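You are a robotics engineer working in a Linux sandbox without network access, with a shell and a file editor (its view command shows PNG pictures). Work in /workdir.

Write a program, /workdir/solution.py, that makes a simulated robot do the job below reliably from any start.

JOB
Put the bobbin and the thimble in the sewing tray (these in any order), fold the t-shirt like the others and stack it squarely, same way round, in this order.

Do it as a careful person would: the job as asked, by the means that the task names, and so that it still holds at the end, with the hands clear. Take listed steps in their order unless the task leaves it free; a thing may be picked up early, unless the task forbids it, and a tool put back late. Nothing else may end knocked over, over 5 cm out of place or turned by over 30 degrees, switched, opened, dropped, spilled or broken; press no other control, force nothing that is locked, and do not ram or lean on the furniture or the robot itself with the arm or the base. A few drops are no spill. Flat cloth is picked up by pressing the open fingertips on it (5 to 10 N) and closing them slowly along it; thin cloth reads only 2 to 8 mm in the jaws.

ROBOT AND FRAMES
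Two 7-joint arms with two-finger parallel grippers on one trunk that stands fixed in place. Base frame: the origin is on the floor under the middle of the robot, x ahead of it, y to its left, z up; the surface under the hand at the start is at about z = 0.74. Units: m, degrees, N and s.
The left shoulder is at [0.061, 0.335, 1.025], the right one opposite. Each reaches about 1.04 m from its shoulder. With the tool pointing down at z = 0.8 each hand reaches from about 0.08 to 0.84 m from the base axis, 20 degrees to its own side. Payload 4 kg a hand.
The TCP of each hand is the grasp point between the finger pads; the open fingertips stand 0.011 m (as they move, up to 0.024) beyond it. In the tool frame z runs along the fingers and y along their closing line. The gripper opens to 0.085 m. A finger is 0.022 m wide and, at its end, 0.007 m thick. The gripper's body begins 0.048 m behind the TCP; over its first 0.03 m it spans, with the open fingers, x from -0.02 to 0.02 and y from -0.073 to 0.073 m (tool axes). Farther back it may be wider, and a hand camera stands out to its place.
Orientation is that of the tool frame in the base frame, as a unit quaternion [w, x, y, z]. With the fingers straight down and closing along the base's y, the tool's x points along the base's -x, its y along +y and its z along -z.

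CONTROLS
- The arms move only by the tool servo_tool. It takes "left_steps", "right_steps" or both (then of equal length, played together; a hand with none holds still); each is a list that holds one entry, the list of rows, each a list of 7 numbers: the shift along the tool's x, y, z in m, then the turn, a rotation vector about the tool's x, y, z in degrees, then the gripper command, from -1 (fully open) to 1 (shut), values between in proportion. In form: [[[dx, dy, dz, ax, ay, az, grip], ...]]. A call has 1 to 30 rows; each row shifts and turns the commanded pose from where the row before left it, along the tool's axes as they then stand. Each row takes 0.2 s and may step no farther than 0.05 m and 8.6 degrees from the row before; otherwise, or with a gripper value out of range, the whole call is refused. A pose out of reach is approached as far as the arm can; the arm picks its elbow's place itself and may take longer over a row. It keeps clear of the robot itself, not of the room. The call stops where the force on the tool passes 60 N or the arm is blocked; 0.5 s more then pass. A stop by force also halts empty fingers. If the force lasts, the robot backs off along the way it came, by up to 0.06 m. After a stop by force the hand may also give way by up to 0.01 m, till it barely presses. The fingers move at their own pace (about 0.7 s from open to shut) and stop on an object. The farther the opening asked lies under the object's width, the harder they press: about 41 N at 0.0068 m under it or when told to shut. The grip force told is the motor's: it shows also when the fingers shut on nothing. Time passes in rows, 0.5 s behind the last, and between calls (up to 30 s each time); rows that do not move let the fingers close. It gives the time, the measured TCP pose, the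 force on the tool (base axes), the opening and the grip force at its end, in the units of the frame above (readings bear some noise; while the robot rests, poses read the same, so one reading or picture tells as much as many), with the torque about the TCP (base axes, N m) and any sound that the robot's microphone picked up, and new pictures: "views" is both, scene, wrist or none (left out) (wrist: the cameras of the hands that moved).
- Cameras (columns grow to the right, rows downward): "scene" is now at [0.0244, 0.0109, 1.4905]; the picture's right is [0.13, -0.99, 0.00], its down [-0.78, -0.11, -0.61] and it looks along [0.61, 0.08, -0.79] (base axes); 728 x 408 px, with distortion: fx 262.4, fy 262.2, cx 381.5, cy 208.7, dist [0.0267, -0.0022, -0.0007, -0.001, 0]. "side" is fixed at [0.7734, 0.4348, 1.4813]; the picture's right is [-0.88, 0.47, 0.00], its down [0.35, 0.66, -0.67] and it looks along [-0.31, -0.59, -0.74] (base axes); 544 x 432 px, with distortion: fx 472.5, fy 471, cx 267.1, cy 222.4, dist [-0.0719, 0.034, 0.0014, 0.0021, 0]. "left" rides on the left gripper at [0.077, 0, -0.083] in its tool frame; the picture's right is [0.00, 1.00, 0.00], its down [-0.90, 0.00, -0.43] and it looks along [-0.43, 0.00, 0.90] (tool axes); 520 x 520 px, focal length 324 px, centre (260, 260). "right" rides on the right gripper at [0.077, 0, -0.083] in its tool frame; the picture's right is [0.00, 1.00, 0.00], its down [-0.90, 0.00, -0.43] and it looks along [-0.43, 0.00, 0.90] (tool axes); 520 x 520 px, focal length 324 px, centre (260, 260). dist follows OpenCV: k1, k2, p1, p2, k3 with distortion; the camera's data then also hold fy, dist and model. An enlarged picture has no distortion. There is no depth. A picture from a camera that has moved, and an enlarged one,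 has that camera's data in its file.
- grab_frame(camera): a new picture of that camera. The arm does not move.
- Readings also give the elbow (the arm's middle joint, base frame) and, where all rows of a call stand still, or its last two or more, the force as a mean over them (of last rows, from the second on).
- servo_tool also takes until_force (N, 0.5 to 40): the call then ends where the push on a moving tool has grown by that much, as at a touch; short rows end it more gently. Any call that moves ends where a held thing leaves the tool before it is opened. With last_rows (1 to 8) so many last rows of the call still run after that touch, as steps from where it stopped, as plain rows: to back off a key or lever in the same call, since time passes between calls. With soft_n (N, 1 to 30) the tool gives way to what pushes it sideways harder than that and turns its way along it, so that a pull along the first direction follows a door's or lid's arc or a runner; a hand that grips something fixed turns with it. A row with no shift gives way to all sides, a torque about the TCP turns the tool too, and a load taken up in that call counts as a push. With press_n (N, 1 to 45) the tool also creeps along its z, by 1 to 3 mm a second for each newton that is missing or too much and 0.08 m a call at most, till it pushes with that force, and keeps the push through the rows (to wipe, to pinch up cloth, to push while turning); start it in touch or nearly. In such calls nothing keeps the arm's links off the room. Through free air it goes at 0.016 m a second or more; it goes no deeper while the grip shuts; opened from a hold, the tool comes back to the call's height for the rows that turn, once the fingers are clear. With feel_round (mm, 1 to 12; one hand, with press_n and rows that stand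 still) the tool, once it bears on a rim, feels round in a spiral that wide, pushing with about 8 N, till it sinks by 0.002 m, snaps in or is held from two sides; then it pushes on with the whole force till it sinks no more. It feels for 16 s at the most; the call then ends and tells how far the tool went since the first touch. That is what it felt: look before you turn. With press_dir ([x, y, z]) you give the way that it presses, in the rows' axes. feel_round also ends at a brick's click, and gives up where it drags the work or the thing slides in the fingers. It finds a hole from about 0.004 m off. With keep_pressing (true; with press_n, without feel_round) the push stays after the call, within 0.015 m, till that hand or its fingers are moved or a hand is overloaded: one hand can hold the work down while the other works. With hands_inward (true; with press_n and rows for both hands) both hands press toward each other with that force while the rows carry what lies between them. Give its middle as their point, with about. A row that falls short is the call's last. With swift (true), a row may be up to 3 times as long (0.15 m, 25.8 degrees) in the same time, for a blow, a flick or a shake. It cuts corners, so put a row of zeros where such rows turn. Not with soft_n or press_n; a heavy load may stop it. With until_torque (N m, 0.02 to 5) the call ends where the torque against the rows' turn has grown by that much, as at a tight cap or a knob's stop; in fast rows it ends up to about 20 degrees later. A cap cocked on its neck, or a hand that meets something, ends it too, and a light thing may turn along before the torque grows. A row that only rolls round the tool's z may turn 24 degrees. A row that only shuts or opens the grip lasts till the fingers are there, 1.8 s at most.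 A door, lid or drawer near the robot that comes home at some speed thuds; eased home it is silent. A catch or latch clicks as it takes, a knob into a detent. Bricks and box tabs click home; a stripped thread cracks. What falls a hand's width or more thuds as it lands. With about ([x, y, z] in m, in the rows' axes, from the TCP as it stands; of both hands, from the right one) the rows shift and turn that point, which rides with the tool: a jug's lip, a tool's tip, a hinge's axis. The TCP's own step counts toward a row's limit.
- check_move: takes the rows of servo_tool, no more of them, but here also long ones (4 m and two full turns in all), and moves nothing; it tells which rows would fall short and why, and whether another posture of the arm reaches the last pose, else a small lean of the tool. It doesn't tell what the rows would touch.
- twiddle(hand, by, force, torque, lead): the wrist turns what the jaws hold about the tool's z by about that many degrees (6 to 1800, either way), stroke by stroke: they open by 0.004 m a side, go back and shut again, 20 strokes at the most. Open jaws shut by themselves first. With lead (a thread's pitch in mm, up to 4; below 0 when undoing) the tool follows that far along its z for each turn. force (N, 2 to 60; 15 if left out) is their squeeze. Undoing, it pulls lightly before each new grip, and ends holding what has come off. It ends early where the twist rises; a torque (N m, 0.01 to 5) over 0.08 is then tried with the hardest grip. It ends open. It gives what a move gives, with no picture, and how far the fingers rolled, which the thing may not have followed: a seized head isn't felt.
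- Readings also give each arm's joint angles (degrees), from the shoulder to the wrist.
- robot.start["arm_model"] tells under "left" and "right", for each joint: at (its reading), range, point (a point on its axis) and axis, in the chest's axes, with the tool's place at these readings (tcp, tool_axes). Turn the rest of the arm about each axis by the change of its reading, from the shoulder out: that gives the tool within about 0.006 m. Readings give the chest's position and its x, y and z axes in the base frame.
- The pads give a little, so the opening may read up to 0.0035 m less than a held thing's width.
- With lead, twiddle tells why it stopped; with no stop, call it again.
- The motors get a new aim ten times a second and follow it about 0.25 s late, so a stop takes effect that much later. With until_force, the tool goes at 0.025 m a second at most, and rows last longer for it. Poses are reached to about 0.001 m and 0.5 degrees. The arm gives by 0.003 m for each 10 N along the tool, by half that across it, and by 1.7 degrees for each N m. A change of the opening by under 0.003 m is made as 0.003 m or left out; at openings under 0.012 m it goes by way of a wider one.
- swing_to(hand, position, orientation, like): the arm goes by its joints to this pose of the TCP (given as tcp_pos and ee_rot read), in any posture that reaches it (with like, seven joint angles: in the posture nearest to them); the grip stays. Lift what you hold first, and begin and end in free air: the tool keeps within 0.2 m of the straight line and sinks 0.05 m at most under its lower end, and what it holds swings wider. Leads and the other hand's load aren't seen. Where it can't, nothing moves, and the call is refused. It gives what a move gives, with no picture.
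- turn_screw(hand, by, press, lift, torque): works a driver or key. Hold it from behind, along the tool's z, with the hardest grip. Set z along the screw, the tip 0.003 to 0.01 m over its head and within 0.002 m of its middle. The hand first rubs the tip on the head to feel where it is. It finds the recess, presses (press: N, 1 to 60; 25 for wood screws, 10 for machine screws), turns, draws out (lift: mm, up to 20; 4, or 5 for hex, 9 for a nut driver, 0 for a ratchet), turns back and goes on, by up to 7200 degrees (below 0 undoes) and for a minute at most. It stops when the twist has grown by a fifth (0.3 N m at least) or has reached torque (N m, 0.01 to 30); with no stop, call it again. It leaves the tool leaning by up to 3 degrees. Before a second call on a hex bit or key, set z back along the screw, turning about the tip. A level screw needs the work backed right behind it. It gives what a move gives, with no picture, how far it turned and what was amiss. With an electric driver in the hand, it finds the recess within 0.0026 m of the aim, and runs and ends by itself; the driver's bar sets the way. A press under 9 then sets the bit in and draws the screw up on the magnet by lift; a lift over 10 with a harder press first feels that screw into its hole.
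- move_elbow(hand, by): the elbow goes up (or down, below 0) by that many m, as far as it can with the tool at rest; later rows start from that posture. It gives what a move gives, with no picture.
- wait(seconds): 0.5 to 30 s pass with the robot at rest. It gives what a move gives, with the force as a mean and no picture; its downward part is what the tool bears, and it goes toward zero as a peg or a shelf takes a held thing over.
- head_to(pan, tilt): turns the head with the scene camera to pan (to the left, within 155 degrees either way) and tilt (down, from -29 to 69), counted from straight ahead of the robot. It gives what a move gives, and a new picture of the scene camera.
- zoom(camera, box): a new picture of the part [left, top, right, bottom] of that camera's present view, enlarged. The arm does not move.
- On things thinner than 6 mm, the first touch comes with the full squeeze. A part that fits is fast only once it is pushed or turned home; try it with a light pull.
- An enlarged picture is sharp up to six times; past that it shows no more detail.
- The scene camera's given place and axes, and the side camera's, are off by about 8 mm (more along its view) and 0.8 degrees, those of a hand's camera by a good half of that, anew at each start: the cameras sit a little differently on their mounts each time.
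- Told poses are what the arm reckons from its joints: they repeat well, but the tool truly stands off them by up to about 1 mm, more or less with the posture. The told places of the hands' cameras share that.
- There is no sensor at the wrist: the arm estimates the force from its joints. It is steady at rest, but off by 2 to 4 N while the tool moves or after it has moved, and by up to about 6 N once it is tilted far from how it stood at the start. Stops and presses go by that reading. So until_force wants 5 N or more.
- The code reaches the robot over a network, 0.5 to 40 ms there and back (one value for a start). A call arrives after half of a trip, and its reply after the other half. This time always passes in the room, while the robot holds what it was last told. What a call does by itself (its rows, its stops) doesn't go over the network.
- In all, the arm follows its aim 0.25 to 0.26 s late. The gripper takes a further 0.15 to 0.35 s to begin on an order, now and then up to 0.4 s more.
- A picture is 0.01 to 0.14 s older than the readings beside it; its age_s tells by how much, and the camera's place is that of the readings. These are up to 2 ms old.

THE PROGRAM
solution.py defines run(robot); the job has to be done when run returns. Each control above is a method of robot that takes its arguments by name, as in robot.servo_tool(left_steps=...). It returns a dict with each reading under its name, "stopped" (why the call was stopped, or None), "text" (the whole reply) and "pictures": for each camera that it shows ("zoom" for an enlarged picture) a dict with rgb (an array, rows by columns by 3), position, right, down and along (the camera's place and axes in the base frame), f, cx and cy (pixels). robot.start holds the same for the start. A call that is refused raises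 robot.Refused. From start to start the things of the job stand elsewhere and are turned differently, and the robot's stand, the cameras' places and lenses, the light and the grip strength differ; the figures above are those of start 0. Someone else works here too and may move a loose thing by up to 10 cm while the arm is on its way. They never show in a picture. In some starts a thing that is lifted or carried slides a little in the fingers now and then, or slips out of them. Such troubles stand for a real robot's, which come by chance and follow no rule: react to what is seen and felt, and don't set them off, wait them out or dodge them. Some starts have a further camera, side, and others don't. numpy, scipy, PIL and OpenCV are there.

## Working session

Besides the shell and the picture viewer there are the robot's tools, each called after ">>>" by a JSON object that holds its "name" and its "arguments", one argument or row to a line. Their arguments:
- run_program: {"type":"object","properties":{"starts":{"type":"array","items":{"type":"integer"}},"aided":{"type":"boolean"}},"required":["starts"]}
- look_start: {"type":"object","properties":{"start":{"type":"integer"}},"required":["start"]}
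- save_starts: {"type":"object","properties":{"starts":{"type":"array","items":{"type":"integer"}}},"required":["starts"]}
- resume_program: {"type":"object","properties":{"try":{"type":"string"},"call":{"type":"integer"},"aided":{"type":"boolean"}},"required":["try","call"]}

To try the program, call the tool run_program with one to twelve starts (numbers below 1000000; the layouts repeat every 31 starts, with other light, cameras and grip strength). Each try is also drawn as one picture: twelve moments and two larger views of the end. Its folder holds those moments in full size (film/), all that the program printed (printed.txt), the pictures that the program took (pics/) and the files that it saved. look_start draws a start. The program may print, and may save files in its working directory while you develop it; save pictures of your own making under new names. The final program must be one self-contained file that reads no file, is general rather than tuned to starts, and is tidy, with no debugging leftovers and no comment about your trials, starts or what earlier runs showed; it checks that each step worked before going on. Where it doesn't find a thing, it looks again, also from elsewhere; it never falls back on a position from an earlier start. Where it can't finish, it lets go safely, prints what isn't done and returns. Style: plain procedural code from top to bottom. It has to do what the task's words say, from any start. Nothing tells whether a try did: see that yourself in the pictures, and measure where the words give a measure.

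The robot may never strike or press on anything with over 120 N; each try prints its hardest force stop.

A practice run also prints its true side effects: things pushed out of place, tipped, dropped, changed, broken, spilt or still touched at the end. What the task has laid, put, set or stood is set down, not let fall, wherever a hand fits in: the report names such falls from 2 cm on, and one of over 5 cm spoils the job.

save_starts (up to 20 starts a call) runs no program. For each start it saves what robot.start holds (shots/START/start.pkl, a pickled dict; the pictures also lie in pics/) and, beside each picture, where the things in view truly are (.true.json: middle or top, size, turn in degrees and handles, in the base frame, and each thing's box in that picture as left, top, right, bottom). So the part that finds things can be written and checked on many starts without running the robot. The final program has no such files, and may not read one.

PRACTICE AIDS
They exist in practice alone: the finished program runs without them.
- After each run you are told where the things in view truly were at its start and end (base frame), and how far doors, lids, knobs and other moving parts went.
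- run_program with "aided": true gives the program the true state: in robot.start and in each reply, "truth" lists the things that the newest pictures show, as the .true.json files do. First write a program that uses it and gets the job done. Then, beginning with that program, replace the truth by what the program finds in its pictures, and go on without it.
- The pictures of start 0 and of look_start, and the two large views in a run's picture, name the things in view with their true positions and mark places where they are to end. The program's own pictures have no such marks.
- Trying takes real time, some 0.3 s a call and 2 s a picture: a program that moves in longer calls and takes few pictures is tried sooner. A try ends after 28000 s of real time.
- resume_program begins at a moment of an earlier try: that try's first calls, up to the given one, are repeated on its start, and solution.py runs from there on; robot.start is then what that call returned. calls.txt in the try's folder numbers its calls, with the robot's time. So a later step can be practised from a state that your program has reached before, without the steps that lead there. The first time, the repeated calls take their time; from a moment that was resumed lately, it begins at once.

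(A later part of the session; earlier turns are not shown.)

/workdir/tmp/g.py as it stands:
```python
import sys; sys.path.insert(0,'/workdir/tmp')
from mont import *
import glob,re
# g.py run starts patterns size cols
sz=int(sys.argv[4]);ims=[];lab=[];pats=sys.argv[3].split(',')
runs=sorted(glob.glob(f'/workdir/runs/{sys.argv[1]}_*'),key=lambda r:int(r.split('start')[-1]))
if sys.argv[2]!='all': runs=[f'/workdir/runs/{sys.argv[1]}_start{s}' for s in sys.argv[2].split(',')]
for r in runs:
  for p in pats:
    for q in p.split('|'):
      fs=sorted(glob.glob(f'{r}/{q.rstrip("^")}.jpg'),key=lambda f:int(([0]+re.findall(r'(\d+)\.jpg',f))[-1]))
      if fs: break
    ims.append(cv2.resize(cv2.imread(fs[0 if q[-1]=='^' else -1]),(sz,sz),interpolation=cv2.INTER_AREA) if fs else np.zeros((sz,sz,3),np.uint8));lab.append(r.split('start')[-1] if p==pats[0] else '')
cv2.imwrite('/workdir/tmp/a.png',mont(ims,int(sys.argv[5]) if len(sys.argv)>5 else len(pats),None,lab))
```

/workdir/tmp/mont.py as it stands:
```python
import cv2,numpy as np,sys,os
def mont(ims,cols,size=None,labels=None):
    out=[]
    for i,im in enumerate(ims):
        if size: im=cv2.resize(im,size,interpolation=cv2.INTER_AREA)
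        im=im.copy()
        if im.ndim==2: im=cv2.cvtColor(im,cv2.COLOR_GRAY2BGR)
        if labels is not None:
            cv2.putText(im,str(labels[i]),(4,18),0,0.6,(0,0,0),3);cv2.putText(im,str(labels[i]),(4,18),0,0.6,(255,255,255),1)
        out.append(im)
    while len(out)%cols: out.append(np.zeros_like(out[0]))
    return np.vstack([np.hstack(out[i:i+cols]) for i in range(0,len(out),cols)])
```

>>> {"name": "run_program", "arguments": {
  "starts": [873,904,878,869,872,880,881,883,884,885,887,889],
  "aided": true
}}

```text
start 873: the program ran to its end; ended at 537 s after 222 calls; force stops 0; side effects: none; picture: runs/081_start873/film.png
truly, at the start (base frame, m): bobbin middle [0.389, -0.159, 0.759], turned -26.0 degrees; tee tray top [0.482, 0.09, 0.744], turned 0.0 degrees; thimble middle [0.386, -0.308, 0.751], turned -72.0 degrees; baby t-shirt middle [0.574, -0.179, 0.763], its own corners (two of the hem, then the upper outer ends) [[0.645, -0.2, 0.775], [0.508, -0.265, 0.742], [0.521, -0.097, 0.741], [0.656, -0.176, 0.767]], the middle of its top edge [0.654, -0.192, 0.742], 25% lying open; folded baby t-shirt middle [0.602, -0.376, 0.77], turned -87.0 degrees; sewing tray middle [0.482, 0.09, 0.754], turned 0.0 degrees; folded baby t-shirt middle [0.611, -0.371, 0.75], turned -89.0 degrees; end cheek middle [0.519, 0.225, 0.771], turned 0.0 degrees; reel divider middle [0.557, 0.24, 0.771], turned 0.0 degrees; reel divider middle [0.481, 0.24, 0.771], turned 0.0 degrees; reel divider middle [0.443, 0.24, 0.771], turned 0.0 degrees; end cheek middle [0.405, 0.225, 0.771], turned 0.0 degrees; upright holder middle [0.462, 0.24, 0.747], turned 0.0 degrees; reel divider middle [0.367, 0.24, 0.771], turned 0.0 degrees
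truly, at the end (base frame, m): bobbin middle [0.458, 0.089, 0.763], turned -57.0 degrees; tee tray top [0.482, 0.09, 0.744], turned 0.0 degrees; thimble middle [0.51, 0.089, 0.755], turned -73.0 degrees; baby t-shirt middle [0.591, -0.364, 0.792], its own corners (two of the hem, then the upper outer ends) [[0.675, -0.342, 0.782], [0.648, -0.419, 0.787], [0.611, -0.353, 0.8], [0.611, -0.383, 0.79]], the middle of its top edge [0.684, -0.385, 0.782], 32% lying open; reel rod middle [0.4, 0.428, 0.764], turned -180.0 degrees; guide bar middle [0.336, 0.425, 0.764], turned -180.0 degrees; rod knob middle [0.367, 0.425, 0.759], turned -180.0 degrees; rod holder middle [0.367, 0.425, 0.752], turned -90.0 degrees; dispenser board middle [0.531, 0.425, 0.75], turned -90.0 degrees; reel divider middle [0.367, 0.24, 0.771], turned 0.0 degrees; reel divider middle [0.443, 0.24, 0.771], turned 0.0 degrees; end cheek middle [0.405, 0.225, 0.771], turned 0.0 degrees; reel divider middle [0.481, 0.24, 0.771], turned 0.0 degrees; folded baby t-shirt middle [0.602, -0.376, 0.77], turned -87.0 degrees; upright holder middle [0.462, 0.24, 0.747], turned 0.0 degrees; end cheek middle [0.519, 0.225, 0.771], turned 0.0 degrees

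start 904: the program ran to its end; ended at 500 s after 207 calls; force stops 0; side effects: none; picture: runs/081_start904/film.png
truly, at the start (base frame, m): bobbin middle [0.388, -0.159, 0.759], turned -26.0 degrees; tee tray top [0.482, 0.09, 0.744], turned 0.0 degrees; thimble middle [0.386, -0.308, 0.751], turned -72.0 degrees; baby t-shirt middle [0.574, -0.179, 0.763], its own corners (two of the hem, then the upper outer ends) [[0.645, -0.2, 0.775], [0.508, -0.265, 0.742], [0.521, -0.097, 0.741], [0.656, -0.176, 0.767]], the middle of its top edge [0.654, -0.192, 0.742], 25% lying open; sewing tray middle [0.482, 0.09, 0.754], turned 0.0 degrees; folded baby t-shirt middle [0.601, -0.376, 0.77], turned -87.0 degrees; reel divider middle [0.443, 0.24, 0.771], turned 0.0 degrees; end cheek middle [0.405, 0.225, 0.771], turned 0.0 degrees; reel divider middle [0.481, 0.24, 0.771], turned 0.0 degrees; end cheek middle [0.519, 0.225, 0.771], turned 0.0 degrees; folded baby t-shirt middle [0.611, -0.371, 0.75], turned -89.0 degrees; reel divider middle [0.367, 0.24, 0.771], turned 0.0 degrees; reel divider middle [0.557, 0.24, 0.771], turned 0.0 degrees; upright holder middle [0.462, 0.24, 0.747], turned 0.0 degrees
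truly, at the end (base frame, m): bobbin middle [0.456, 0.09, 0.763], turned -57.0 degrees; tee tray top [0.482, 0.09, 0.744], turned 0.0 degrees; thimble middle [0.51, 0.09, 0.755], turned -73.0 degrees; baby t-shirt middle [0.596, -0.382, 0.792], its own corners (two of the hem, then the upper outer ends) [[0.683, -0.329, 0.789], [0.683, -0.437, 0.787], [0.591, -0.368, 0.79], [0.588, -0.402, 0.79]], the middle of its top edge [0.679, -0.381, 0.785], 30% lying open; reel rod middle [0.4, 0.428, 0.764], turned -180.0 degrees; guide bar middle [0.336, 0.425, 0.764], turned -180.0 degrees; rod knob middle [0.368, 0.425, 0.759], turned -180.0 degrees; rod holder middle [0.367, 0.425, 0.752], turned -90.0 degrees; dispenser board middle [0.531, 0.425, 0.75], turned -90.0 degrees; reel divider middle [0.367, 0.24, 0.771], turned 0.0 degrees; reel divider middle [0.443, 0.24, 0.771], turned 0.0 degrees; end cheek middle [0.405, 0.225, 0.771], turned 0.0 degrees; reel divider middle [0.481, 0.24, 0.771], turned 0.0 degrees; folded baby t-shirt middle [0.602, -0.376, 0.77], turned -87.0 degrees; upright holder middle [0.462, 0.24, 0.747], turned 0.0 degrees; end cheek middle [0.519, 0.225, 0.771], turned 0.0 degrees

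start 878: the program ran to its end; ended at 500 s after 210 calls; force stops 0; side effects: none; picture: runs/081_start878/film.png
truly, at the start (base frame, m): bobbin middle [0.403, -0.148, 0.759], turned 141.0 degrees; tee tray top [0.528, -0.16, 0.744], turned 96.0 degrees; thimble middle [0.466, -0.418, 0.751], turned 80.0 degrees; baby t-shirt middle [0.596, -0.386, 0.763], its own corners (two of the hem, then the upper outer ends) [[0.665, -0.413, 0.775], [0.522, -0.465, 0.742], [0.551, -0.299, 0.741], [0.678, -0.391, 0.767]], the middle of its top edge [0.674, -0.407, 0.742], 25% lying open; reel divider middle [0.543, 0.04, 0.771], turned 0.0 degrees; end cheek middle [0.505, 0.025, 0.771], turned 0.0 degrees; reel divider middle [0.581, 0.04, 0.771], turned 0.0 degrees; end cheek middle [0.619, 0.025, 0.771], turned 0.0 degrees; reel divider middle [0.467, 0.04, 0.771], turned 0.0 degrees; upright holder middle [0.562, 0.04, 0.747], turned 0.0 degrees; reel divider middle [0.657, 0.04, 0.771], turned 0.0 degrees; sewing tray middle [0.528, -0.16, 0.754], turned 96.0 degrees; folded baby t-shirt middle [0.65, -0.601, 0.77], turned -56.0 degrees; folded baby t-shirt middle [0.653, -0.594, 0.75], turned -59.0 degrees; rod knob middle [0.468, 0.225, 0.759], turned -180.0 degrees; guide bar middle [0.436, 0.225, 0.764], turned -180.0 degrees
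truly, at the end (base frame, m): bobbin middle [0.525, -0.132, 0.763], turned -151.0 degrees; tee tray top [0.528, -0.16, 0.744], turned 96.0 degrees; thimble middle [0.532, -0.188, 0.755], turned 13.0 degrees; baby t-shirt middle [0.643, -0.597, 0.79], its own corners (two of the hem, then the upper outer ends) [[0.673, -0.519, 0.782], [0.751, -0.639, 0.793], [0.621, -0.594, 0.797], [0.67, -0.571, 0.793]], the middle of its top edge [0.723, -0.554, 0.782], 35% lying open; reel rod middle [0.5, 0.228, 0.764], turned -180.0 degrees; guide bar middle [0.436, 0.225, 0.764], turned -180.0 degrees; rod knob middle [0.468, 0.225, 0.759], turned -180.0 degrees; rod holder middle [0.467, 0.225, 0.752], turned -90.0 degrees; folded baby t-shirt middle [0.651, -0.603, 0.77], turned -55.0 degrees; folded baby t-shirt middle [0.654, -0.597, 0.75], turned -58.0 degrees; sewing tray middle [0.528, -0.16, 0.754], turned 96.0 degrees; dispenser board middle [0.631, 0.225, 0.75], turned -90.0 degrees

start 869: the program ran to its end; ended at 570 s after 215 calls; force stops 0; side effects: none; picture: runs/081_start869/film.png
truly, at the start (base frame, m): bobbin middle [0.41, -0.064, 0.759], turned 29.0 degrees; tee tray top [0.532, 0.14, 0.744], turned 0.0 degrees; thimble middle [0.453, -0.006, 0.751], turned -49.0 degrees; baby t-shirt middle [0.579, -0.047, 0.763], its own corners (two of the hem, then the upper outer ends) [[0.636, -0.095, 0.775], [0.484, -0.1, 0.742], [0.563, 0.048, 0.741], [0.655, -0.077, 0.767]], the middle of its top edge [0.647, -0.092, 0.742], 25% lying open; end cheek middle [0.455, 0.275, 0.771], turned 0.0 degrees; reel divider middle [0.417, 0.29, 0.771], turned 0.0 degrees; folded baby t-shirt middle [0.507, -0.346, 0.77], turned -66.0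 degrees; reel divider middle [0.493, 0.29, 0.771], turned 0.0 degrees; sewing tray middle [0.532, 0.14, 0.754], turned 0.0 degrees; reel divider middle [0.531, 0.29, 0.771], turned 0.0 degrees; folded baby t-shirt middle [0.513, -0.334, 0.75], turned -69.0 degrees; end cheek middle [0.569, 0.275, 0.771], turned 0.0 degrees; upright holder middle [0.512, 0.29, 0.747], turned 0.0 degrees; reel divider middle [0.607, 0.29, 0.771], turned 0.0 degrees; guide bar middle [0.386, 0.475, 0.764], turned -180.0 degrees; rod knob middle [0.418, 0.475, 0.759], turned -180.0 degrees
truly, at the end (base frame, m): bobbin middle [0.506, 0.139, 0.763], turned 88.0 degrees; tee tray top [0.532, 0.14, 0.744], turned 0.0 degrees; thimble middle [0.561, 0.138, 0.755], turned -4.0 degrees; baby t-shirt middle [0.495, -0.346, 0.791], its own corners (two of the hem, then the upper outer ends) [[0.543, -0.275, 0.782], [0.601, -0.381, 0.782], [0.49, -0.344, 0.797], [0.485, -0.37, 0.785]], the middle of its top edge [0.575, -0.3, 0.782], 33% lying open; guide bar middle [0.386, 0.475, 0.764], turned -180.0 degrees; rod knob middle [0.418, 0.475, 0.759], turned -180.0 degrees; reel rod middle [0.45, 0.478, 0.764], turned -180.0 degrees; folded baby t-shirt middle [0.507, -0.346, 0.77], turned -66.0 degrees; rod holder middle [0.417, 0.475, 0.752], turned -90.0 degrees; folded baby t-shirt middle [0.513, -0.334, 0.75], turned -69.0 degrees; reel divider middle [0.417, 0.29, 0.771], turned 0.0 degrees; end cheek middle [0.455, 0.275, 0.771], turned 0.0 degrees; reel divider middle [0.493, 0.29, 0.771], turned 0.0 degrees; reel divider middle [0.531, 0.29, 0.771], turned 0.0 degrees; dispenser board middle [0.581, 0.475, 0.75], turned -90.0 degrees; upright holder middle [0.512, 0.29, 0.747], turned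 0.0 degrees

start 872: the program ran to its end; ended at 553 s after 208 calls; force stops 0; side effects: none; picture: runs/081_start872/film.png
truly, at the start (base frame, m): bobbin middle [0.612, -0.089, 0.759], turned -115.0 degrees; tee tray top [0.632, 0.09, 0.744], turned 0.0 degrees; thimble middle [0.523, 0.012, 0.751], turned -98.0 degrees; baby t-shirt middle [0.703, -0.173, 0.763], its own corners (two of the hem, then the upper outer ends) [[0.743, -0.234, 0.775], [0.597, -0.196, 0.742], [0.714, -0.076, 0.741], [0.767, -0.223, 0.767]], the middle of its top edge [0.755, -0.234, 0.742], 25% lying open; reel divider middle [0.517, 0.24, 0.771], turned 0.0 degrees; end cheek middle [0.555, 0.225, 0.771], turned 0.0 degrees; folded baby t-shirt middle [0.609, -0.388, 0.77], turned -112.0 degrees; reel divider middle [0.593, 0.24, 0.771], turned 0.0 degrees; folded baby t-shirt middle [0.617, -0.393, 0.75], turned -114.0 degrees; sewing tray middle [0.632, 0.09, 0.754], turned 0.0 degrees; reel divider middle [0.631, 0.24, 0.771], turned 0.0 degrees; upright holder middle [0.612, 0.24, 0.747], turned 0.0 degrees; end cheek middle [0.669, 0.225, 0.771], turned 0.0 degrees; reel divider middle [0.707, 0.24, 0.771], turned 0.0 degrees; guide bar middle [0.486, 0.425, 0.764], turned -180.0 degrees; rod knob middle [0.518, 0.425, 0.759], turned -180.0 degrees
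truly, at the end (base frame, m): bobbin middle [0.608, 0.091, 0.763], turned -144.0 degrees; tee tray top [0.632, 0.09, 0.744], turned 0.0 degrees; thimble middle [0.659, 0.091, 0.755], turned -47.0 degrees; baby t-shirt middle [0.596, -0.379, 0.793], its own corners (two of the hem, then the upper outer ends) [[0.673, -0.383, 0.786], [0.635, -0.476, 0.783], [0.597, -0.36, 0.804], [0.612, -0.377, 0.788]], the middle of its top edge [0.68, -0.419, 0.783], 30% lying open; guide bar middle [0.486, 0.425, 0.764], turned -180.0 degrees; rod knob middle [0.518, 0.425, 0.759], turned -180.0 degrees; reel rod middle [0.55, 0.428, 0.764], turned -180.0 degrees; rod holder middle [0.517, 0.425, 0.752], turned -90.0 degrees; folded baby t-shirt middle [0.609, -0.388, 0.77], turned -112.0 degrees; reel divider middle [0.517, 0.24, 0.771], turned 0.0 degrees; folded baby t-shirt middle [0.617, -0.393, 0.75], turned -114.0 degrees; end cheek middle [0.555, 0.225, 0.771], turned 0.0 degrees; reel divider middle [0.593, 0.24, 0.771], turned 0.0 degrees; dispenser board middle [0.681, 0.425, 0.75], turned -90.0 degrees; reel divider middle [0.631, 0.24, 0.771], turned 0.0 degrees; upright holder middle [0.612, 0.24, 0.747], turned 0.0 degrees

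start 880: the program ran to its end; ended at 564 s after 221 calls; force stops 0; side effects: none; picture: runs/081_start880/film.png
truly, at the start (base frame, m): bobbin middle [0.572, -0.124, 0.759], turned 1.0 degrees; tee tray top [0.632, 0.04, 0.744], turned 0.0 degrees; thimble middle [0.449, -0.119, 0.751], turned -21.0 degrees; baby t-shirt middle [0.654, -0.223, 0.763], its own corners (two of the hem, then the upper outer ends) [[0.716, -0.263, 0.775], [0.567, -0.288, 0.742], [0.625, -0.13, 0.741], [0.733, -0.243, 0.767]], the middle of its top edge [0.726, -0.258, 0.742], 24% lying open; reel divider middle [0.517, 0.19, 0.771], turned 0.0 degrees; end cheek middle [0.555, 0.175, 0.771], turned 0.0 degrees; reel divider middle [0.593, 0.19, 0.771], turned 0.0 degrees; sewing tray middle [0.632, 0.04, 0.754], turned 0.0 degrees; reel divider middle [0.631, 0.19, 0.771], turned 0.0 degrees; upright holder middle [0.612, 0.19, 0.747], turned 0.0 degrees; end cheek middle [0.669, 0.175, 0.771], turned 0.0 degrees; guide bar middle [0.486, 0.375, 0.764], turned -180.0 degrees; reel divider middle [0.707, 0.19, 0.771], turned 0.0 degrees; rod knob middle [0.517, 0.375, 0.759], turned -180.0 degrees; folded baby t-shirt middle [0.633, -0.424, 0.77], turned -107.0 degrees
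truly, at the end (base frame, m): bobbin middle [0.606, 0.039, 0.763], turned -14.0 degrees; tee tray top [0.632, 0.04, 0.744], turned 0.0 degrees; thimble middle [0.66, 0.04, 0.755], turned 13.0 degrees; baby t-shirt middle [0.61, -0.421, 0.793], its own corners (two of the hem, then the upper outer ends) [[0.696, -0.411, 0.787], [0.665, -0.483, 0.787], [0.604, -0.409, 0.796], [0.609, -0.462, 0.789]], the middle of its top edge [0.698, -0.451, 0.782], 28% lying open; guide bar middle [0.486, 0.375, 0.764], turned -180.0 degrees; rod knob middle [0.517, 0.375, 0.759], turned -180.0 degrees; reel rod middle [0.55, 0.378, 0.764], turned -180.0 degrees; rod holder middle [0.517, 0.375, 0.752], turned -90.0 degrees; folded baby t-shirt middle [0.633, -0.424, 0.77], turned -107.0 degrees; folded baby t-shirt middle [0.641, -0.431, 0.75], turned -109.0 degrees; reel divider middle [0.517, 0.19, 0.771], turned 0.0 degrees; end cheek middle [0.555, 0.175, 0.771], turned 0.0 degrees; dispenser board middle [0.681, 0.375, 0.75], turned -90.0 degrees; reel divider middle [0.593, 0.19, 0.771], turned 0.0 degrees

start 881: the program ran to its end; ended at 517 s after 203 calls; force stops 0; side effects: none; picture: runs/081_start881/film.png
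truly, at the start (base frame, m): bobbin middle [0.259, -0.183, 0.759], turned 163.0 degrees; tee tray top [0.296, 0.017, 0.744], turned 178.0 degrees; thimble middle [0.34, -0.127, 0.751], turned -50.0 degrees; baby t-shirt middle [0.516, -0.136, 0.763], its own corners (two of the hem, then the upper outer ends) [[0.565, -0.192, 0.775], [0.414, -0.173, 0.742], [0.515, -0.038, 0.741], [0.587, -0.177, 0.767]], the middle of its top edge [0.576, -0.19, 0.742], 25% lying open; folded baby t-shirt middle [0.48, -0.372, 0.77], turned -73.0 degrees; folded baby t-shirt middle [0.487, -0.36, 0.75], turned -75.0 degrees; end cheek middle [0.469, 0.275, 0.771], turned 0.0 degrees; reel divider middle [0.431, 0.29, 0.771], turned 0.0 degrees; reel divider middle [0.507, 0.29, 0.771], turned 0.0 degrees; reel divider middle [0.393, 0.29, 0.771], turned 0.0 degrees; sewing tray middle [0.296, 0.017, 0.754], turned 178.0 degrees; end cheek middle [0.355, 0.275, 0.771], turned 0.0 degrees; upright holder middle [0.412, 0.29, 0.747], turned 0.0 degrees; reel divider middle [0.317, 0.29, 0.771], turned 0.0 degrees
truly, at the end (base frame, m): bobbin middle [0.273, 0.016, 0.763], turned 116.0 degrees; tee tray top [0.296, 0.017, 0.744], turned 178.0 degrees; thimble middle [0.325, 0.014, 0.755], turned -82.0 degrees; baby t-shirt middle [0.468, -0.348, 0.793], its own corners (two of the hem, then the upper outer ends) [[0.536, -0.322, 0.786], [0.513, -0.373, 0.786], [0.465, -0.344, 0.803], [0.486, -0.368, 0.795]], the middle of its top edge [0.569, -0.339, 0.775], 29% lying open; folded baby t-shirt middle [0.48, -0.372, 0.77], turned -73.0 degrees; reel rod middle [0.35, 0.478, 0.764], turned -180.0 degrees; rod knob middle [0.318, 0.475, 0.759], turned -180.0 degrees; guide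 bar middle [0.286, 0.475, 0.764], turned -180.0 degrees; folded baby t-shirt middle [0.487, -0.36, 0.75], turned -75.0 degrees; rod holder middle [0.317, 0.475, 0.752], turned -90.0 degrees; dispenser board middle [0.481, 0.475, 0.75], turned -90.0 degrees; reel divider middle [0.393, 0.29, 0.771], turned 0.0 degrees; reel divider middle [0.431, 0.29, 0.771], turned 0.0 degrees; end cheek middle [0.355, 0.275, 0.771], turned 0.0 degrees; reel divider middle [0.317, 0.29, 0.771], turned 0.0 degrees; end cheek middle [0.469, 0.275, 0.771], turned 0.0 degrees

start 883: the program ran to its end; ended at 523 s after 212 calls; force stops 0; side effects: none; picture: runs/081_start883/film.png
truly, at the start (base frame, m): bobbin middle [0.532, -0.147, 0.759], turned 87.0 degrees; tee tray top [0.493, 0.007, 0.744], turned 69.0 degrees; thimble middle [0.569, -0.195, 0.751], turned 176.0 degrees; baby t-shirt middle [0.653, -0.213, 0.763], its own corners (two of the hem, then the upper outer ends) [[0.703, -0.268, 0.775], [0.552, -0.251, 0.742], [0.651, -0.115, 0.741], [0.724, -0.253, 0.767]], the middle of its top edge [0.714, -0.266, 0.742], 25% lying open; sewing tray middle [0.493, 0.007, 0.754], turned 69.0 degrees; reel divider middle [0.517, 0.19, 0.771], turned 0.0 degrees; end cheek middle [0.555, 0.175, 0.771], turned 0.0 degrees; reel divider middle [0.593, 0.19, 0.771], turned 0.0 degrees; folded baby t-shirt middle [0.755, -0.47, 0.77], turned -84.0 degrees; folded baby t-shirt middle [0.765, -0.463, 0.75], turned -87.0 degrees; reel divider middle [0.631, 0.19, 0.771], turned 0.0 degrees; upright holder middle [0.612, 0.19, 0.747], turned 0.0 degrees; end cheek middle [0.669, 0.175, 0.771], turned 0.0 degrees
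truly, at the end (base frame, m): bobbin middle [0.484, -0.016, 0.763], turned 126.0 degrees; tee tray top [0.493, 0.007, 0.744], turned 69.0 degrees; thimble middle [0.503, 0.031, 0.755], turned 110.0 degrees; baby t-shirt middle [0.725, -0.47, 0.791], its own corners (two of the hem, then the upper outer ends) [[0.817, -0.439, 0.782], [0.781, -0.515, 0.784], [0.721, -0.454, 0.796], [0.735, -0.507, 0.794]], the middle of its top edge [0.817, -0.472, 0.79], 29% lying open; guide bar middle [0.486, 0.375, 0.764], turned -180.0 degrees; rod knob middle [0.518, 0.375, 0.759], turned -180.0 degrees; reel rod middle [0.55, 0.378, 0.764], turned -180.0 degrees; rod holder middle [0.517, 0.375, 0.752], turned -90.0 degrees; reel divider middle [0.517, 0.19, 0.771], turned 0.0 degrees; end cheek middle [0.555, 0.175, 0.771], turned 0.0 degrees; dispenser board middle [0.681, 0.375, 0.75], turned -90.0 degrees; reel divider middle [0.593, 0.19, 0.771], turned 0.0 degrees

start 884: the program ran to its end; ended at 568 s after 240 calls; force stops 0; side effects: none; picture: runs/081_start884/film.png
truly, at the start (base frame, m): bobbin middle [0.514, -0.158, 0.759], turned -38.0 degrees; tee tray top [0.582, -0.01, 0.744], turned 0.0 degrees; thimble middle [0.401, -0.143, 0.751], turned -120.0 degrees; baby t-shirt middle [0.677, -0.275, 0.763], its own corners (two of the hem, then the upper outer ends) [[0.743, -0.309, 0.775], [0.596, -0.347, 0.742], [0.64, -0.185, 0.741], [0.758, -0.288, 0.767]], the middle of its top edge [0.752, -0.304, 0.742], 25% lying open; reel divider middle [0.467, 0.14, 0.771], turned 0.0 degrees; end cheek middle [0.505, 0.125, 0.771], turned 0.0 degrees; reel divider middle [0.543, 0.14, 0.771], turned 0.0 degrees; sewing tray middle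 [0.582, -0.01, 0.754], turned 0.0 degrees; reel divider middle [0.581, 0.14, 0.771], turned 0.0 degrees; upright holder middle [0.562, 0.14, 0.747], turned 0.0 degrees; folded baby t-shirt middle [0.544, -0.496, 0.77], turned -64.0 degrees; end cheek middle [0.619, 0.125, 0.771], turned 0.0 degrees; folded baby t-shirt middle [0.55, -0.484, 0.75], turned -67.0 degrees; reel divider middle [0.657, 0.14, 0.771], turned 0.0 degrees; guide bar middle [0.436, 0.325, 0.764], turned -180.0 degrees; rod knob middle [0.468, 0.325, 0.759], turned -180.0 degrees
truly, at the end (base frame, m): bobbin middle [0.566, 0.001, 0.763], turned -34.0 degrees; tee tray top [0.582, -0.01, 0.744], turned 0.0 degrees; thimble middle [0.609, -0.011, 0.755], turned -103.0 degrees; baby t-shirt middle [0.529, -0.488, 0.793], its own corners (two of the hem, then the upper outer ends) [[0.581, -0.402, 0.785], [0.611, -0.484, 0.785], [0.516, -0.47, 0.802], [0.552, -0.515, 0.796]], the middle of its top edge [0.613, -0.447, 0.782], 28% lying open; guide bar middle [0.436, 0.325, 0.764], turned -180.0 degrees; reel rod middle [0.5, 0.328, 0.764], turned -180.0 degrees; rod knob middle [0.468, 0.325, 0.759], turned -180.0 degrees; folded baby t-shirt middle [0.544, -0.496, 0.77], turned -64.0 degrees; rod holder middle [0.467, 0.325, 0.752], turned -90.0 degrees; folded baby t-shirt middle [0.55, -0.484, 0.75], turned -67.0 degrees; dispenser board middle [0.631, 0.325, 0.75], turned -90.0 degrees; reel divider middle [0.467, 0.14, 0.771], turned 0.0 degrees; end cheek middle [0.505, 0.125, 0.771], turned 0.0 degrees; reel divider middle [0.543, 0.14, 0.771], turned 0.0 degrees

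start 885: the program ran to its end; ended at 490 s after 204 calls; force stops 0; side effects: none; picture: runs/081_start885/film.png
truly, at the start (base frame, m): bobbin middle [0.43, 0.023, 0.759], turned -110.0 degrees; tee tray top [0.532, 0.14, 0.744], turned 0.0 degrees; thimble middle [0.346, -0.013, 0.751], turned 47.0 degrees; baby t-shirt middle [0.558, -0.14, 0.763], its own corners (two of the hem, then the upper outer ends) [[0.61, -0.192, 0.775], [0.458, -0.184, 0.742], [0.55, -0.043, 0.741], [0.631, -0.177, 0.767]], the middle of its top edge [0.621, -0.19, 0.742], 25% lying open; end cheek middle [0.455, 0.275, 0.771], turned 0.0 degrees; reel divider middle [0.417, 0.29, 0.771], turned 0.0 degrees; sewing tray middle [0.532, 0.14, 0.754], turned 0.0 degrees; reel divider middle [0.493, 0.29, 0.771], turned 0.0 degrees; reel divider middle [0.531, 0.29, 0.771], turned 0.0 degrees; folded baby t-shirt middle [0.654, -0.332, 0.77], turned -62.0 degrees; end cheek middle [0.569, 0.275, 0.771], turned 0.0 degrees; upright holder middle [0.512, 0.29, 0.747], turned 0.0 degrees; folded baby t-shirt middle [0.659, -0.321, 0.75], turned -65.0 degrees; reel divider middle [0.607, 0.29, 0.771], turned 0.0 degrees; guide bar middle [0.385, 0.475, 0.764], turned -180.0 degrees; rod knob middle [0.417, 0.475, 0.759], turned -180.0 degrees
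truly, at the end (base frame, m): bobbin middle [0.509, 0.149, 0.763], turned -66.0 degrees; tee tray top [0.533, 0.15, 0.744], turned -1.0 degrees; thimble middle [0.561, 0.148, 0.755], turned 91.0 degrees; baby t-shirt middle [0.636, -0.318, 0.793], its own corners (two of the hem, then the upper outer ends) [[0.713, -0.276, 0.783], [0.728, -0.337, 0.788], [0.618, -0.306, 0.804], [0.634, -0.319, 0.785]], the middle of its top edge [0.72, -0.294, 0.787], 27% lying open; guide bar middle [0.385, 0.475, 0.764], turned -180.0 degrees; rod knob middle [0.417, 0.475, 0.759], turned -180.0 degrees; reel rod middle [0.449, 0.478, 0.764], turned -180.0 degrees; rod holder middle [0.417, 0.475, 0.752], turned -90.0 degrees; reel divider middle [0.417, 0.29, 0.771], turned 0.0 degrees; end cheek middle [0.455, 0.275, 0.771], turned 0.0 degrees; reel divider middle [0.493, 0.29, 0.771], turned 0.0 degrees; reel divider middle [0.531, 0.29, 0.771], turned 0.0 degrees; dispenser board middle [0.581, 0.475, 0.75], turned -90.0 degrees; upright holder middle [0.512, 0.29, 0.747], turned 0.0 degrees; end cheek middle [0.569, 0.275, 0.771], turned 0.0 degrees; folded baby t-shirt middle [0.654, -0.332, 0.77], turned -62.0 degrees

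start 887: the program ran to its end; ended at 525 s after 210 calls; force stops 0; side effects: none; picture: runs/081_start887/film.png
truly, at the start (base frame, m): bobbin middle [0.47, -0.067, 0.759], turned 98.0 degrees; tee tray top [0.482, 0.09, 0.744], turned 0.0 degrees; thimble middle [0.314, 0.005, 0.751], turned -105.0 degrees; baby t-shirt middle [0.557, -0.185, 0.763], its own corners (two of the hem, then the upper outer ends) [[0.61, -0.237, 0.775], [0.458, -0.23, 0.742], [0.548, -0.088, 0.741], [0.63, -0.221, 0.767]], the middle of its top edge [0.621, -0.234, 0.742], 25% lying open; end cheek middle [0.405, 0.225, 0.771], turned 0.0 degrees; reel divider middle [0.443, 0.24, 0.771], turned 0.0 degrees; folded baby t-shirt middle [0.453, -0.436, 0.77], turned -92.0 degrees; reel divider middle [0.481, 0.24, 0.771], turned 0.0 degrees; reel divider middle [0.367, 0.24, 0.771], turned 0.0 degrees; end cheek middle [0.519, 0.225, 0.771], turned 0.0 degrees; folded baby t-shirt middle [0.461, -0.436, 0.75], turned -95.0 degrees; upright holder middle [0.462, 0.24, 0.747], turned 0.0 degrees; sewing tray middle [0.482, 0.09, 0.754], turned 0.0 degrees; reel divider middle [0.557, 0.24, 0.771], turned 0.0 degrees; rod knob middle [0.368, 0.425, 0.759], turned -180.0 degrees; guide bar middle [0.336, 0.425, 0.764], turned -180.0 degrees
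truly, at the end (base frame, m): bobbin middle [0.498, 0.11, 0.763], turned 160.0 degrees; tee tray top [0.482, 0.09, 0.744], turned 0.0 degrees; thimble middle [0.533, 0.095, 0.753], turned -159.0 degrees; baby t-shirt middle [0.431, -0.445, 0.792], its own corners (two of the hem, then the upper outer ends) [[0.5, -0.409, 0.782], [0.496, -0.483, 0.787], [0.431, -0.434, 0.791], [0.423, -0.461, 0.791]], the middle of its top edge [0.532, -0.465, 0.782], 31% lying open; reel rod middle [0.4, 0.428, 0.764], turned -180.0 degrees; folded baby t-shirt middle [0.453, -0.436, 0.77], turned -92.0 degrees; guide bar middle [0.336, 0.425, 0.764], turned -180.0 degrees; rod knob middle [0.368, 0.425, 0.759], turned -180.0 degrees; rod holder middle [0.367, 0.425, 0.752], turned -90.0 degrees; folded baby t-shirt middle [0.461, -0.436, 0.75], turned -95.0 degrees; dispenser board middle [0.531, 0.425, 0.75], turned -90.0 degrees; reel divider middle [0.367, 0.24, 0.771], turned 0.0 degrees; reel divider middle [0.443, 0.24, 0.771], turned 0.0 degrees; end cheek middle [0.405, 0.225, 0.771], turned 0.0 degrees; reel divider middle [0.481, 0.24, 0.771], turned 0.0 degrees; upright holder middle [0.462, 0.24, 0.747], turned 0.0 degrees

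start 889: the program ran to its end; ended at 531 s after 214 calls; force stops 0; side effects: none; picture: runs/081_start889/film.png
truly, at the start (base frame, m): bobbin middle [0.373, -0.018, 0.759], turned -72.0 degrees; tee tray top [0.482, 0.09, 0.744], turned 0.0 degrees; thimble middle [0.292, -0.212, 0.751], turned -24.0 degrees; baby t-shirt middle [0.571, -0.198, 0.763], its own corners (two of the hem, then the upper outer ends) [[0.602, -0.265, 0.775], [0.462, -0.205, 0.742], [0.596, -0.105, 0.741], [0.627, -0.258, 0.767]], the middle of its top edge [0.613, -0.267, 0.742], 25% lying open; sewing tray middle [0.482, 0.09, 0.754], turned 0.0 degrees; reel divider middle [0.443, 0.24, 0.771], turned 0.0 degrees; end cheek middle [0.405, 0.225, 0.771], turned 0.0 degrees; reel divider middle [0.481, 0.24, 0.771], turned 0.0 degrees; end cheek middle [0.519, 0.225, 0.771], turned 0.0 degrees; reel divider middle [0.367, 0.24, 0.771], turned 0.0 degrees; folded baby t-shirt middle [0.534, -0.379, 0.77], turned -116.0 degrees; reel divider middle [0.557, 0.24, 0.771], turned 0.0 degrees; upright holder middle [0.462, 0.24, 0.747], turned 0.0 degrees; folded baby t-shirt middle [0.542, -0.382, 0.75], turned -118.0 degrees; rod knob middle [0.367, 0.425, 0.759], turned -180.0 degrees
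truly, at the end (base frame, m): bobbin middle [0.455, 0.089, 0.763], turned -26.0 degrees; tee tray top [0.482, 0.09, 0.744], turned 0.0 degrees; thimble middle [0.507, 0.09, 0.753], turned -137.0 degrees; baby t-shirt middle [0.539, -0.372, 0.791], its own corners (two of the hem, then the upper outer ends) [[0.616, -0.379, 0.788], [0.552, -0.453, 0.782], [0.564, -0.356, 0.795], [0.562, -0.402, 0.787]], the middle of its top edge [0.628, -0.401, 0.776], 33% lying open; reel rod middle [0.4, 0.428, 0.764], turned -180.0 degrees; guide bar middle [0.336, 0.425, 0.764], turned -180.0 degrees; rod knob middle [0.367, 0.425, 0.759], turned -180.0 degrees; rod holder middle [0.367, 0.425, 0.752], turned -90.0 degrees; folded baby t-shirt middle [0.534, -0.379, 0.77], turned -116.0 degrees; dispenser board middle [0.531, 0.425, 0.75], turned -90.0 degrees; folded baby t-shirt middle [0.542, -0.382, 0.75], turned -118.0 degrees; reel divider middle [0.367, 0.24, 0.771], turned 0.0 degrees; reel divider middle [0.443, 0.24, 0.771], turned 0.0 degrees; end cheek middle [0.405, 0.225, 0.771], turned 0.0 degrees; reel divider middle [0.481, 0.24, 0.771], turned 0.0 degrees; upright holder middle [0.462, 0.24, 0.747], turned 0.0 degrees
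```

```bash
cd /workdir; cat > tmp/c.sh <<'E'
for r in runs/$1_start*; do echo "== ${r##*start} $(awk '$2=="corn"{$1="";$2="";printf "%s",$0} $2=="END"{printf " top %s",$4} $2=="beyond"{printf " b%s:%.0f",$3,$4*1000} $2=="route"&&($3=="hem"||$3=="slide"){printf " [%s %.0f]",$3,$4} $2=="STOP"||$2=="GIVEUP"||/Error/{printf " <%s>", substr($0,1,60)}' $r/log.txt)"; done
E
sh tmp/c.sh 081; python3 tmp/g.py 081 all 'bundle_*,end,endH' 250 6
```

```text
== 869  [slide 0] [hem 14]  strip ((17 -8 9) (-1 -13 9)) [slide 0]  bundle ((36 156 21) (-8 182 2))  hang ((52 7 -145) (-43 22 -171))  laid ((-42 64 42) (60 81 42)) top 0.81} b-1:14 b1:14
== 872  [slide 1] [hem 12]  strip ((15 7 10) (-13 4 10)) [slide 0]  bundle ((19 160 3) (-25 164 3))  hang ((22 18 -138) (-53 15 -154))  laid ((-21 61 48) (60 66 43)) top 0.815} b-1:11 b1:3
== 873  [hem 6]  strip ((41 7 13) (-9 4 12))  bundle ((41 163 8) (-20 158 4)) <385 STOP stopped in row 2 (right hand): the arm was blocked > <386 STOP stopped in row 1 (right hand): the arm was blocked > <387 STOP stopped in row 1 (right hand): the arm was blocked > <391 STOP stopped in row 1 (right hand): the arm was blocked > [slide 0]  bundle ((39 165 7) (-22 159 4))  hang ((22 13 -152) (-28 20 -137))  laid ((-27 79 42) (44 54 49)) top 0.809} b-1:22 b1:12
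== 878  [slide 8] <299 STOP stopped in row 3 (right hand): the held thing left > [hem 11]  strip ((17 5 10) (-19 3 11))  bundle ((54 168 2) (-30 168 2))  hang ((46 23 -151) (-54 5 -162))  laid ((-52 68 42) (93 68 51)) top 0.808} b-1:20 b1:16
== 880  [slide 1] <328 STOP stopped in row 3 (left hand): the held thing left t> [hem 10]  strip ((15 8 20) (-4 -8 10)) [slide 0]  bundle ((20 169 2) (-22 172 2))  hang ((24 6 -145) (-25 15 -146))  laid ((-34 60 49) (37 54 45)) top 0.812} b-1:1 b1:3
== 881  [hem 10]  strip ((21 16 16) (-13 2 10)) [slide 0]  bundle ((29 158 11) (-18 158 5))  hang ((18 11 -136) (-18 29 -128))  laid ((-16 70 43) (22 35 45)) top 0.814} b-1:32 b1:-2
== 883  [hem 15]  strip ((22 2 15) (-4 -2 12)) [slide 0]  bundle ((41 183 14) (-28 156 1))  hang ((16 13 -163) (-33 10 -137))  laid ((-21 66 42) (41 28 44)) top 0.81} b-1:14 b1:4
== 884  [slide 3] [hem 8]  strip ((36 7 12) (-16 1 10)) [slide 0]  bundle ((44 164 4) (-29 165 2))  hang ((49 19 -140) (-26 25 -141))  laid ((-50 76 45) (34 68 49)) top 0.811} b-1:14 b1:-3
== 885  [hem 10]  strip ((17 -7 11) (-7 -13 11)) [slide 0]  bundle ((38 170 2) (-17 174 2))  hang ((12 1 -154) (-38 13 -154))  laid ((-11 83 42) (53 73 48)) top 0.812} b-1:24 b1:-2
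== 887  [slide 0] [hem 12]  strip ((30 10 11) (-12 -1 11))  bundle ((31 164 3) (-30 169 2))  hang ((26 4 -136) (-28 26 -141))  laid ((-27 52 42) (38 51 47)) top 0.814} b-1:-2 b1:20
== 889  <113 STOP stopped in row 6 (left hand): the held thing left t> [hem 7]  strip ((44 -1 22) (-11 10 13)) [slide 0]  bundle ((51 176 14) (-35 144 7))  hang ((22 23 -153) (-56 34 -151))  laid ((-27 77 47) (59 52 42)) top 0.809} b-1:20 b1:18
== 904  [hem 7]  strip ((24 0 22) (-10 -3 10)) [slide 0] <387 STOP stopped in row 3 (left hand): the held thing left t>  bundle ((50 158 17) (-31 159 4))  hang ((37 27 -144) (-42 3 -149))  laid ((-42 85 51) (58 86 47)) top 0.81} b-1:6 b1:12
```

View /workdir/tmp/a.png

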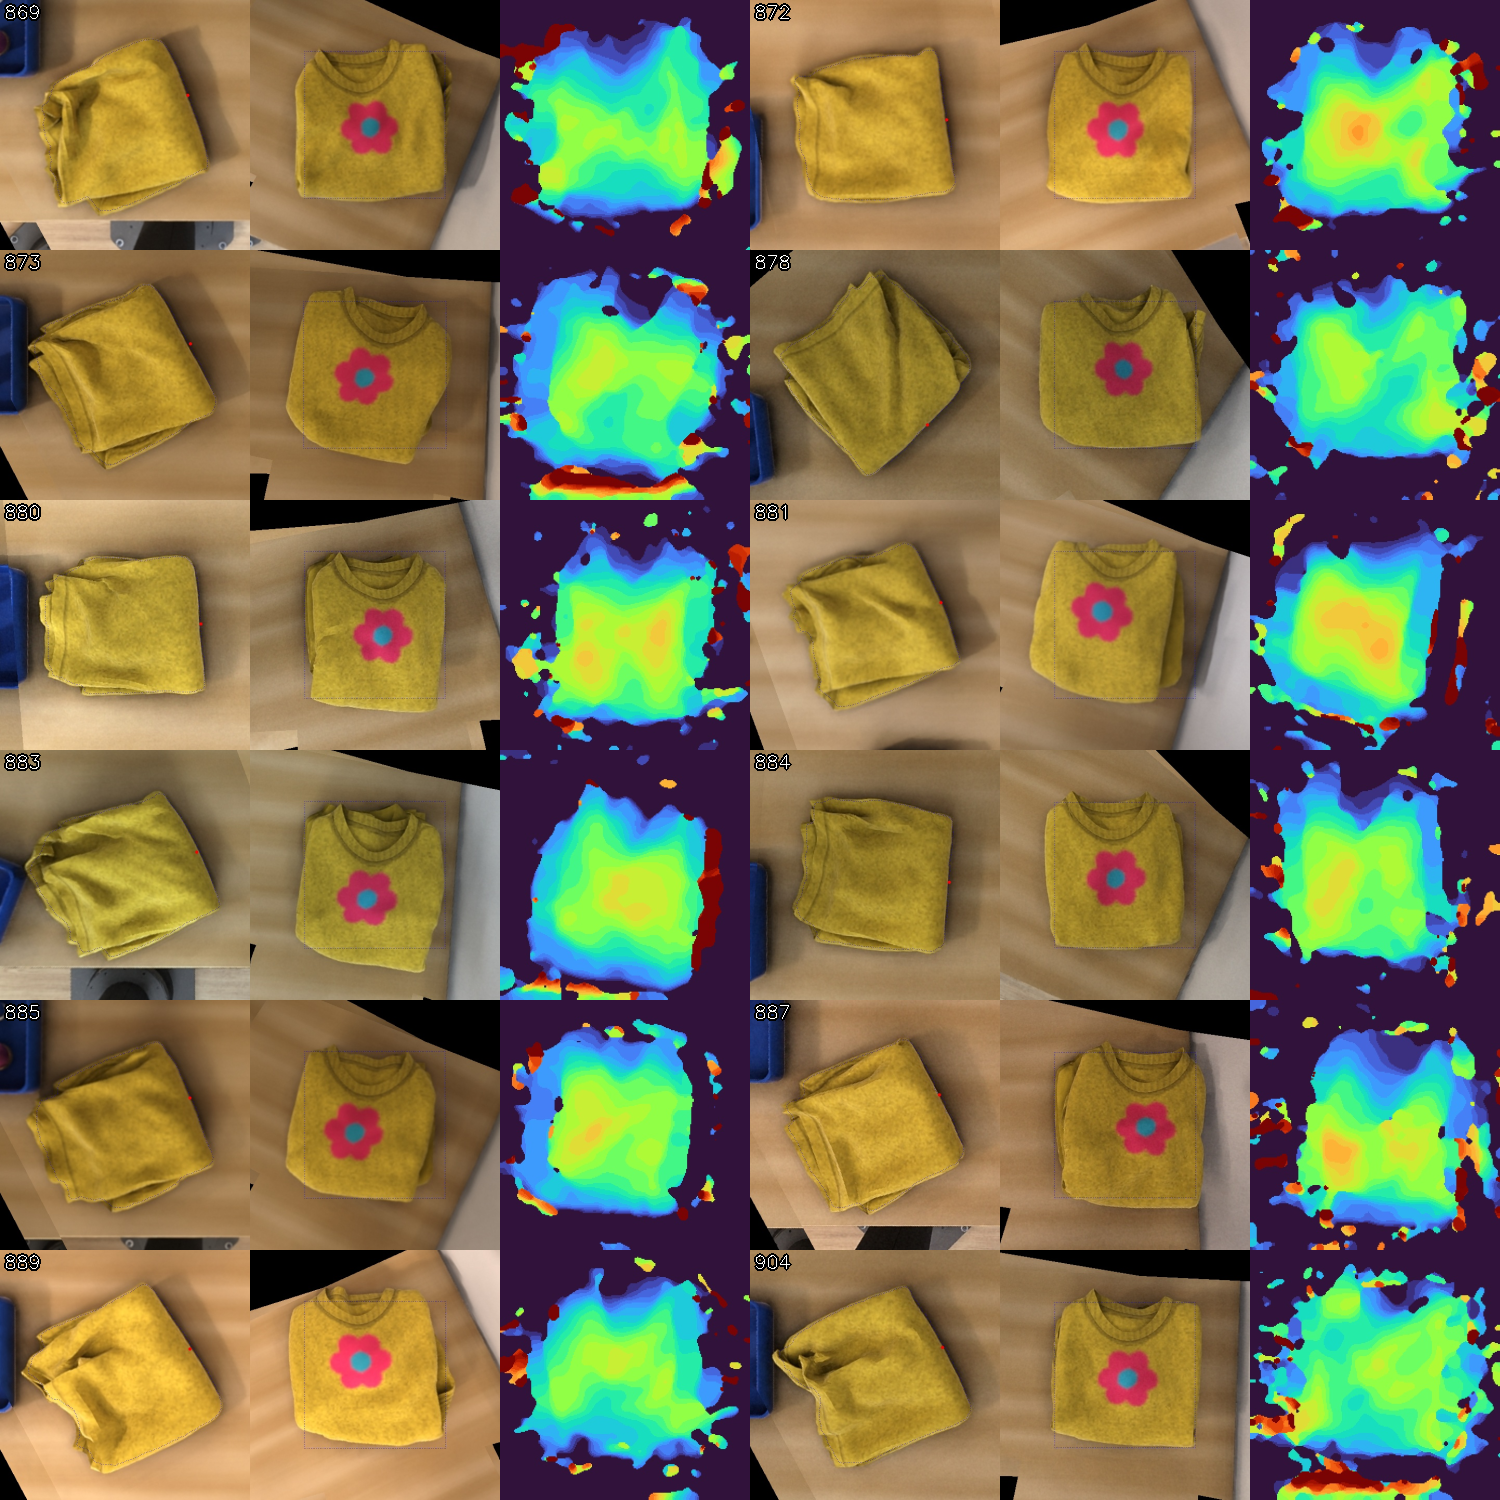

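```bash
cd /workdir; grep -n -B8 -A16 "arm was blocked" runs/081_start873/log.txt | cut -c1-260 | head -50; awk '$1>370 && $1<396' runs/081_start873/joints.txt | cut -c1-260
```

```text
46-339 carry None (0.0031 0.004)
47-363 bundle ([ 0.42  -0.139] 59.51) 0.1624 0.166 top 0.783
48-363    relief [14. 28. 40. 42.]
49-373 pile [ 0.597 -0.375] 2 [0.164 0.158 0.164 0.158] [8.495 1.475 2.092 1.936] [-0.015  0.006]
50-373 pile moved [-0.  0.] 0
51-373 route stack 10.78 {'right': 0} real 969 None
52-373     right (-230,10,37) (-211,27,47) (-211,27,47) (-210,9,25) (-210,-1,1) (-185,-0,-2) (-136,4,-5) (-86,15,1) (-86,19,1) (-86,29,2) (-86,23,1) (-86,17,0) (-86,16,0) (-86,28,2)
53-373 corn bundle ((41 163 8) (-20 158 4))
54:385 STOP stopped in row 2 (right hand): the arm was blocked (upper arm on something outside); the commanded pose is now [-19.   5.   1. 101.  -0.  74.   0.] [-35.  40. -50. 133. -76.   7.  29.] [ 0.  2. -0.] [-1.  3.  4.]
55:386 STOP stopped in row 1 (right hand): the arm was blocked (upper arm on something outside); the commanded pose is now [-19.   5.   1. 101.  -0.  74.   0.] [-34.  39. -46. 133. -80.   8.  32.] [ 3. -2. -0.] [ 1. -1. -0.]
56:387 STOP stopped in row 1 (right hand): the arm was blocked (upper arm on something outside); the commanded pose is now [-19.   5.   1. 101.  -0.  74.   0.] [-34.  39. -48. 133. -76.   7.  29.] [1. 1. 1.] [-0.  1. -0.]
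57-388 scooped 0 [   0.438   -0.115    0.83  -210.505   26.893   47.337]
58:391 STOP stopped in row 1 (right hand): the arm was blocked (upper arm on something outside); the commanded pose is now [-19.   5.   1. 101.  -0.  74.   0.] [-33.  38. -47. 134. -80.   7.  34.] [ 0.  1. -1.] [-0.  1.  0.]
59-403 bundle ([ 0.42  -0.138] 59.61) 0.1608 0.1664 top 0.783
60-403    relief [14. 28. 40. 44.]
61-403 route first 47.1 {'right': 0} real 1004 None
62-403     right (-259,15,39) (-211,20,49) (-210,23,49) (-199,9,37) (-209,1,9) (-186,2,1) (-136,6,-1) (-86,13,1) (-86,33,2) (-86,27,2) (-86,23,1) (-86,18,1) (-86,17,1) (-86,24,1)
63-403 goal 4.711 ([ 0.498 -0.139] 117.8) 0
64-403 route slide 0 {'left': 0} real 1008 None
65-403     left (60,0,0) (60,0,0) (79,0,0) (98,0,0) (118,0,0) (118,0,0)
66-428 slid ([ 0.001  0.    -0.001 -0.468  0.272 -0.434])
67-445 bundle ([ 0.496 -0.143] 114.8) 0.1655 0.1677 top 0.78
68-445    relief [12. 24. 36. 40.]
69-445 route stack 4.754 {'right': 0} real 1079 None
70-445     right (-155,-18,40) (-155,-23,50) (-155,-23,50) (-155,-12,25) (-155,-1,0) (-141,-1,-0) (-114,-0,-0) (-86,-0,-0) (-86,4,0) (-86,14,0) (-86,23,1) (-86,17,-0) (-86,16,-0) (-87,27,-1)
71-445 corn bundle ((39 165 7) (-22 159 4))
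72-456 scooped 0.004 [   0.487   -0.115    0.763 -155.241  -23.036   49.945]
73-461 carry None (0.0037)
74-462 corn hang ((22 13 -152) (-28 20 -137))
372.4 [-19.   5.   1. 101.  -0.  74.   0.] [0.38  0.445 1.044] [-0.  2. -0.] 0.0601 [-19.  24.  -4.  97. -13.  51.  18.] [ 0.538 -0.406  0.942] [-1. -0. -1.] 0.0849 
373.1 [-19.   5.   1. 101.  -0.  74.   0.] [0.38  0.445 1.044] [-0.  2. -0.] 0.0601 [-19.  24.  -4.  98. -13.  51.  18.] [ 0.538 -0.406  0.942] [-1. -0. -1.] 0.0849 
380.6 [-19.   5.   1. 101.  -0.  74.   0.] [0.38  0.445 1.044] [-0.  2. -0.] 0.0601 [-19.  24.  -4.  98. -13.  51.  18.] [ 0.538 -0.406  0.942] [-1. -0. -1.] 0.0849 
384.0 [-19.   5.   1. 101.  -0.  74.   0.] [0.38  0.445 1.044] [ 0.  2. -1.] 0.0601 [-25.  32. -31. 130. -65.  23.  11.] [ 0.42  -0.153  0.86 ] [-1.  0.  1.] 0.0849 
385.2 [-19.   5.   1. 101.  -0.  74.   0.] [0.379 0.445 1.043] [ 0.  2. -0.] 0.0601 [-35.  40. -50. 133. -76.   7.  29.] [ 0.418 -0.138  0.856] [-1.  3.  4.] 0.0403 stopped in row 2 (right hand): the arm was blocked (upper arm on something outside); the c
386.2 [-19.   5.   1. 101.  -0.  74.   0.] [0.381 0.442 1.045] [ 3. -2. -0.] 0.0601 [-34.  39. -46. 133. -80.   8.  32.] [ 0.42  -0.15   0.848] [ 1. -1. -0.] 0.0403 stopped in row 1 (right hand): the arm was blocked (upper arm on something outside); the c
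387.1 [-19.   5.   1. 101.  -0.  74.   0.] [0.38  0.443 1.045] [1. 1. 1.] 0.0601 [-34.  39. -48. 133. -76.   7.  29.] [ 0.421 -0.148  0.851] [-0.  1. -0.] 0.0403 stopped in row 1 (right hand): the arm was blocked (upper arm on something outside); the c
388.5 [-19.   5.   1. 101.  -0.  74.   0.] [0.38  0.443 1.044] [1. 1. 1.] 0.0601 [-34.  39. -48. 133. -76.   7.  29.] [ 0.421 -0.148  0.851] [-0.  1. -0.] 0 
389.8 [-19.   5.   1. 101.  -0.  74.   0.] [0.38  0.443 1.044] [1. 1. 1.] 0.0601 [-34.  39. -48. 133. -76.   7.  29.] [ 0.421 -0.148  0.851] [-0.  1. -0.] 0.04 
391.4 [-19.   5.   1. 101.  -0.  74.   0.] [0.38  0.443 1.045] [ 0.  1. -1.] 0.0601 [-33.  38. -47. 134. -80.   7.  34.] [ 0.42  -0.146  0.851] [-0.  1.  0.] 0.04 stopped in row 1 (right hand): the arm was blocked (upper arm on something outside); the c
392.8 [-19.   5.   1. 101.  -0.  74.   0.] [0.38  0.443 1.045] [ 0.  1. -1.] 0.0601 [-33.  38. -47. 134. -80.   7.  34.] [ 0.42  -0.146  0.851] [-0.  1.  0.] 0.0601 
393.6 [-19.   5.   1. 101.  -0.  74.   0.] [0.38  0.445 1.044] [-0.  1.  2.] 0.0601 [-33.  38. -47. 134. -80.   7.  34.] [ 0.42  -0.146  0.851] [-0.  1.  0.] 0.0601 
```

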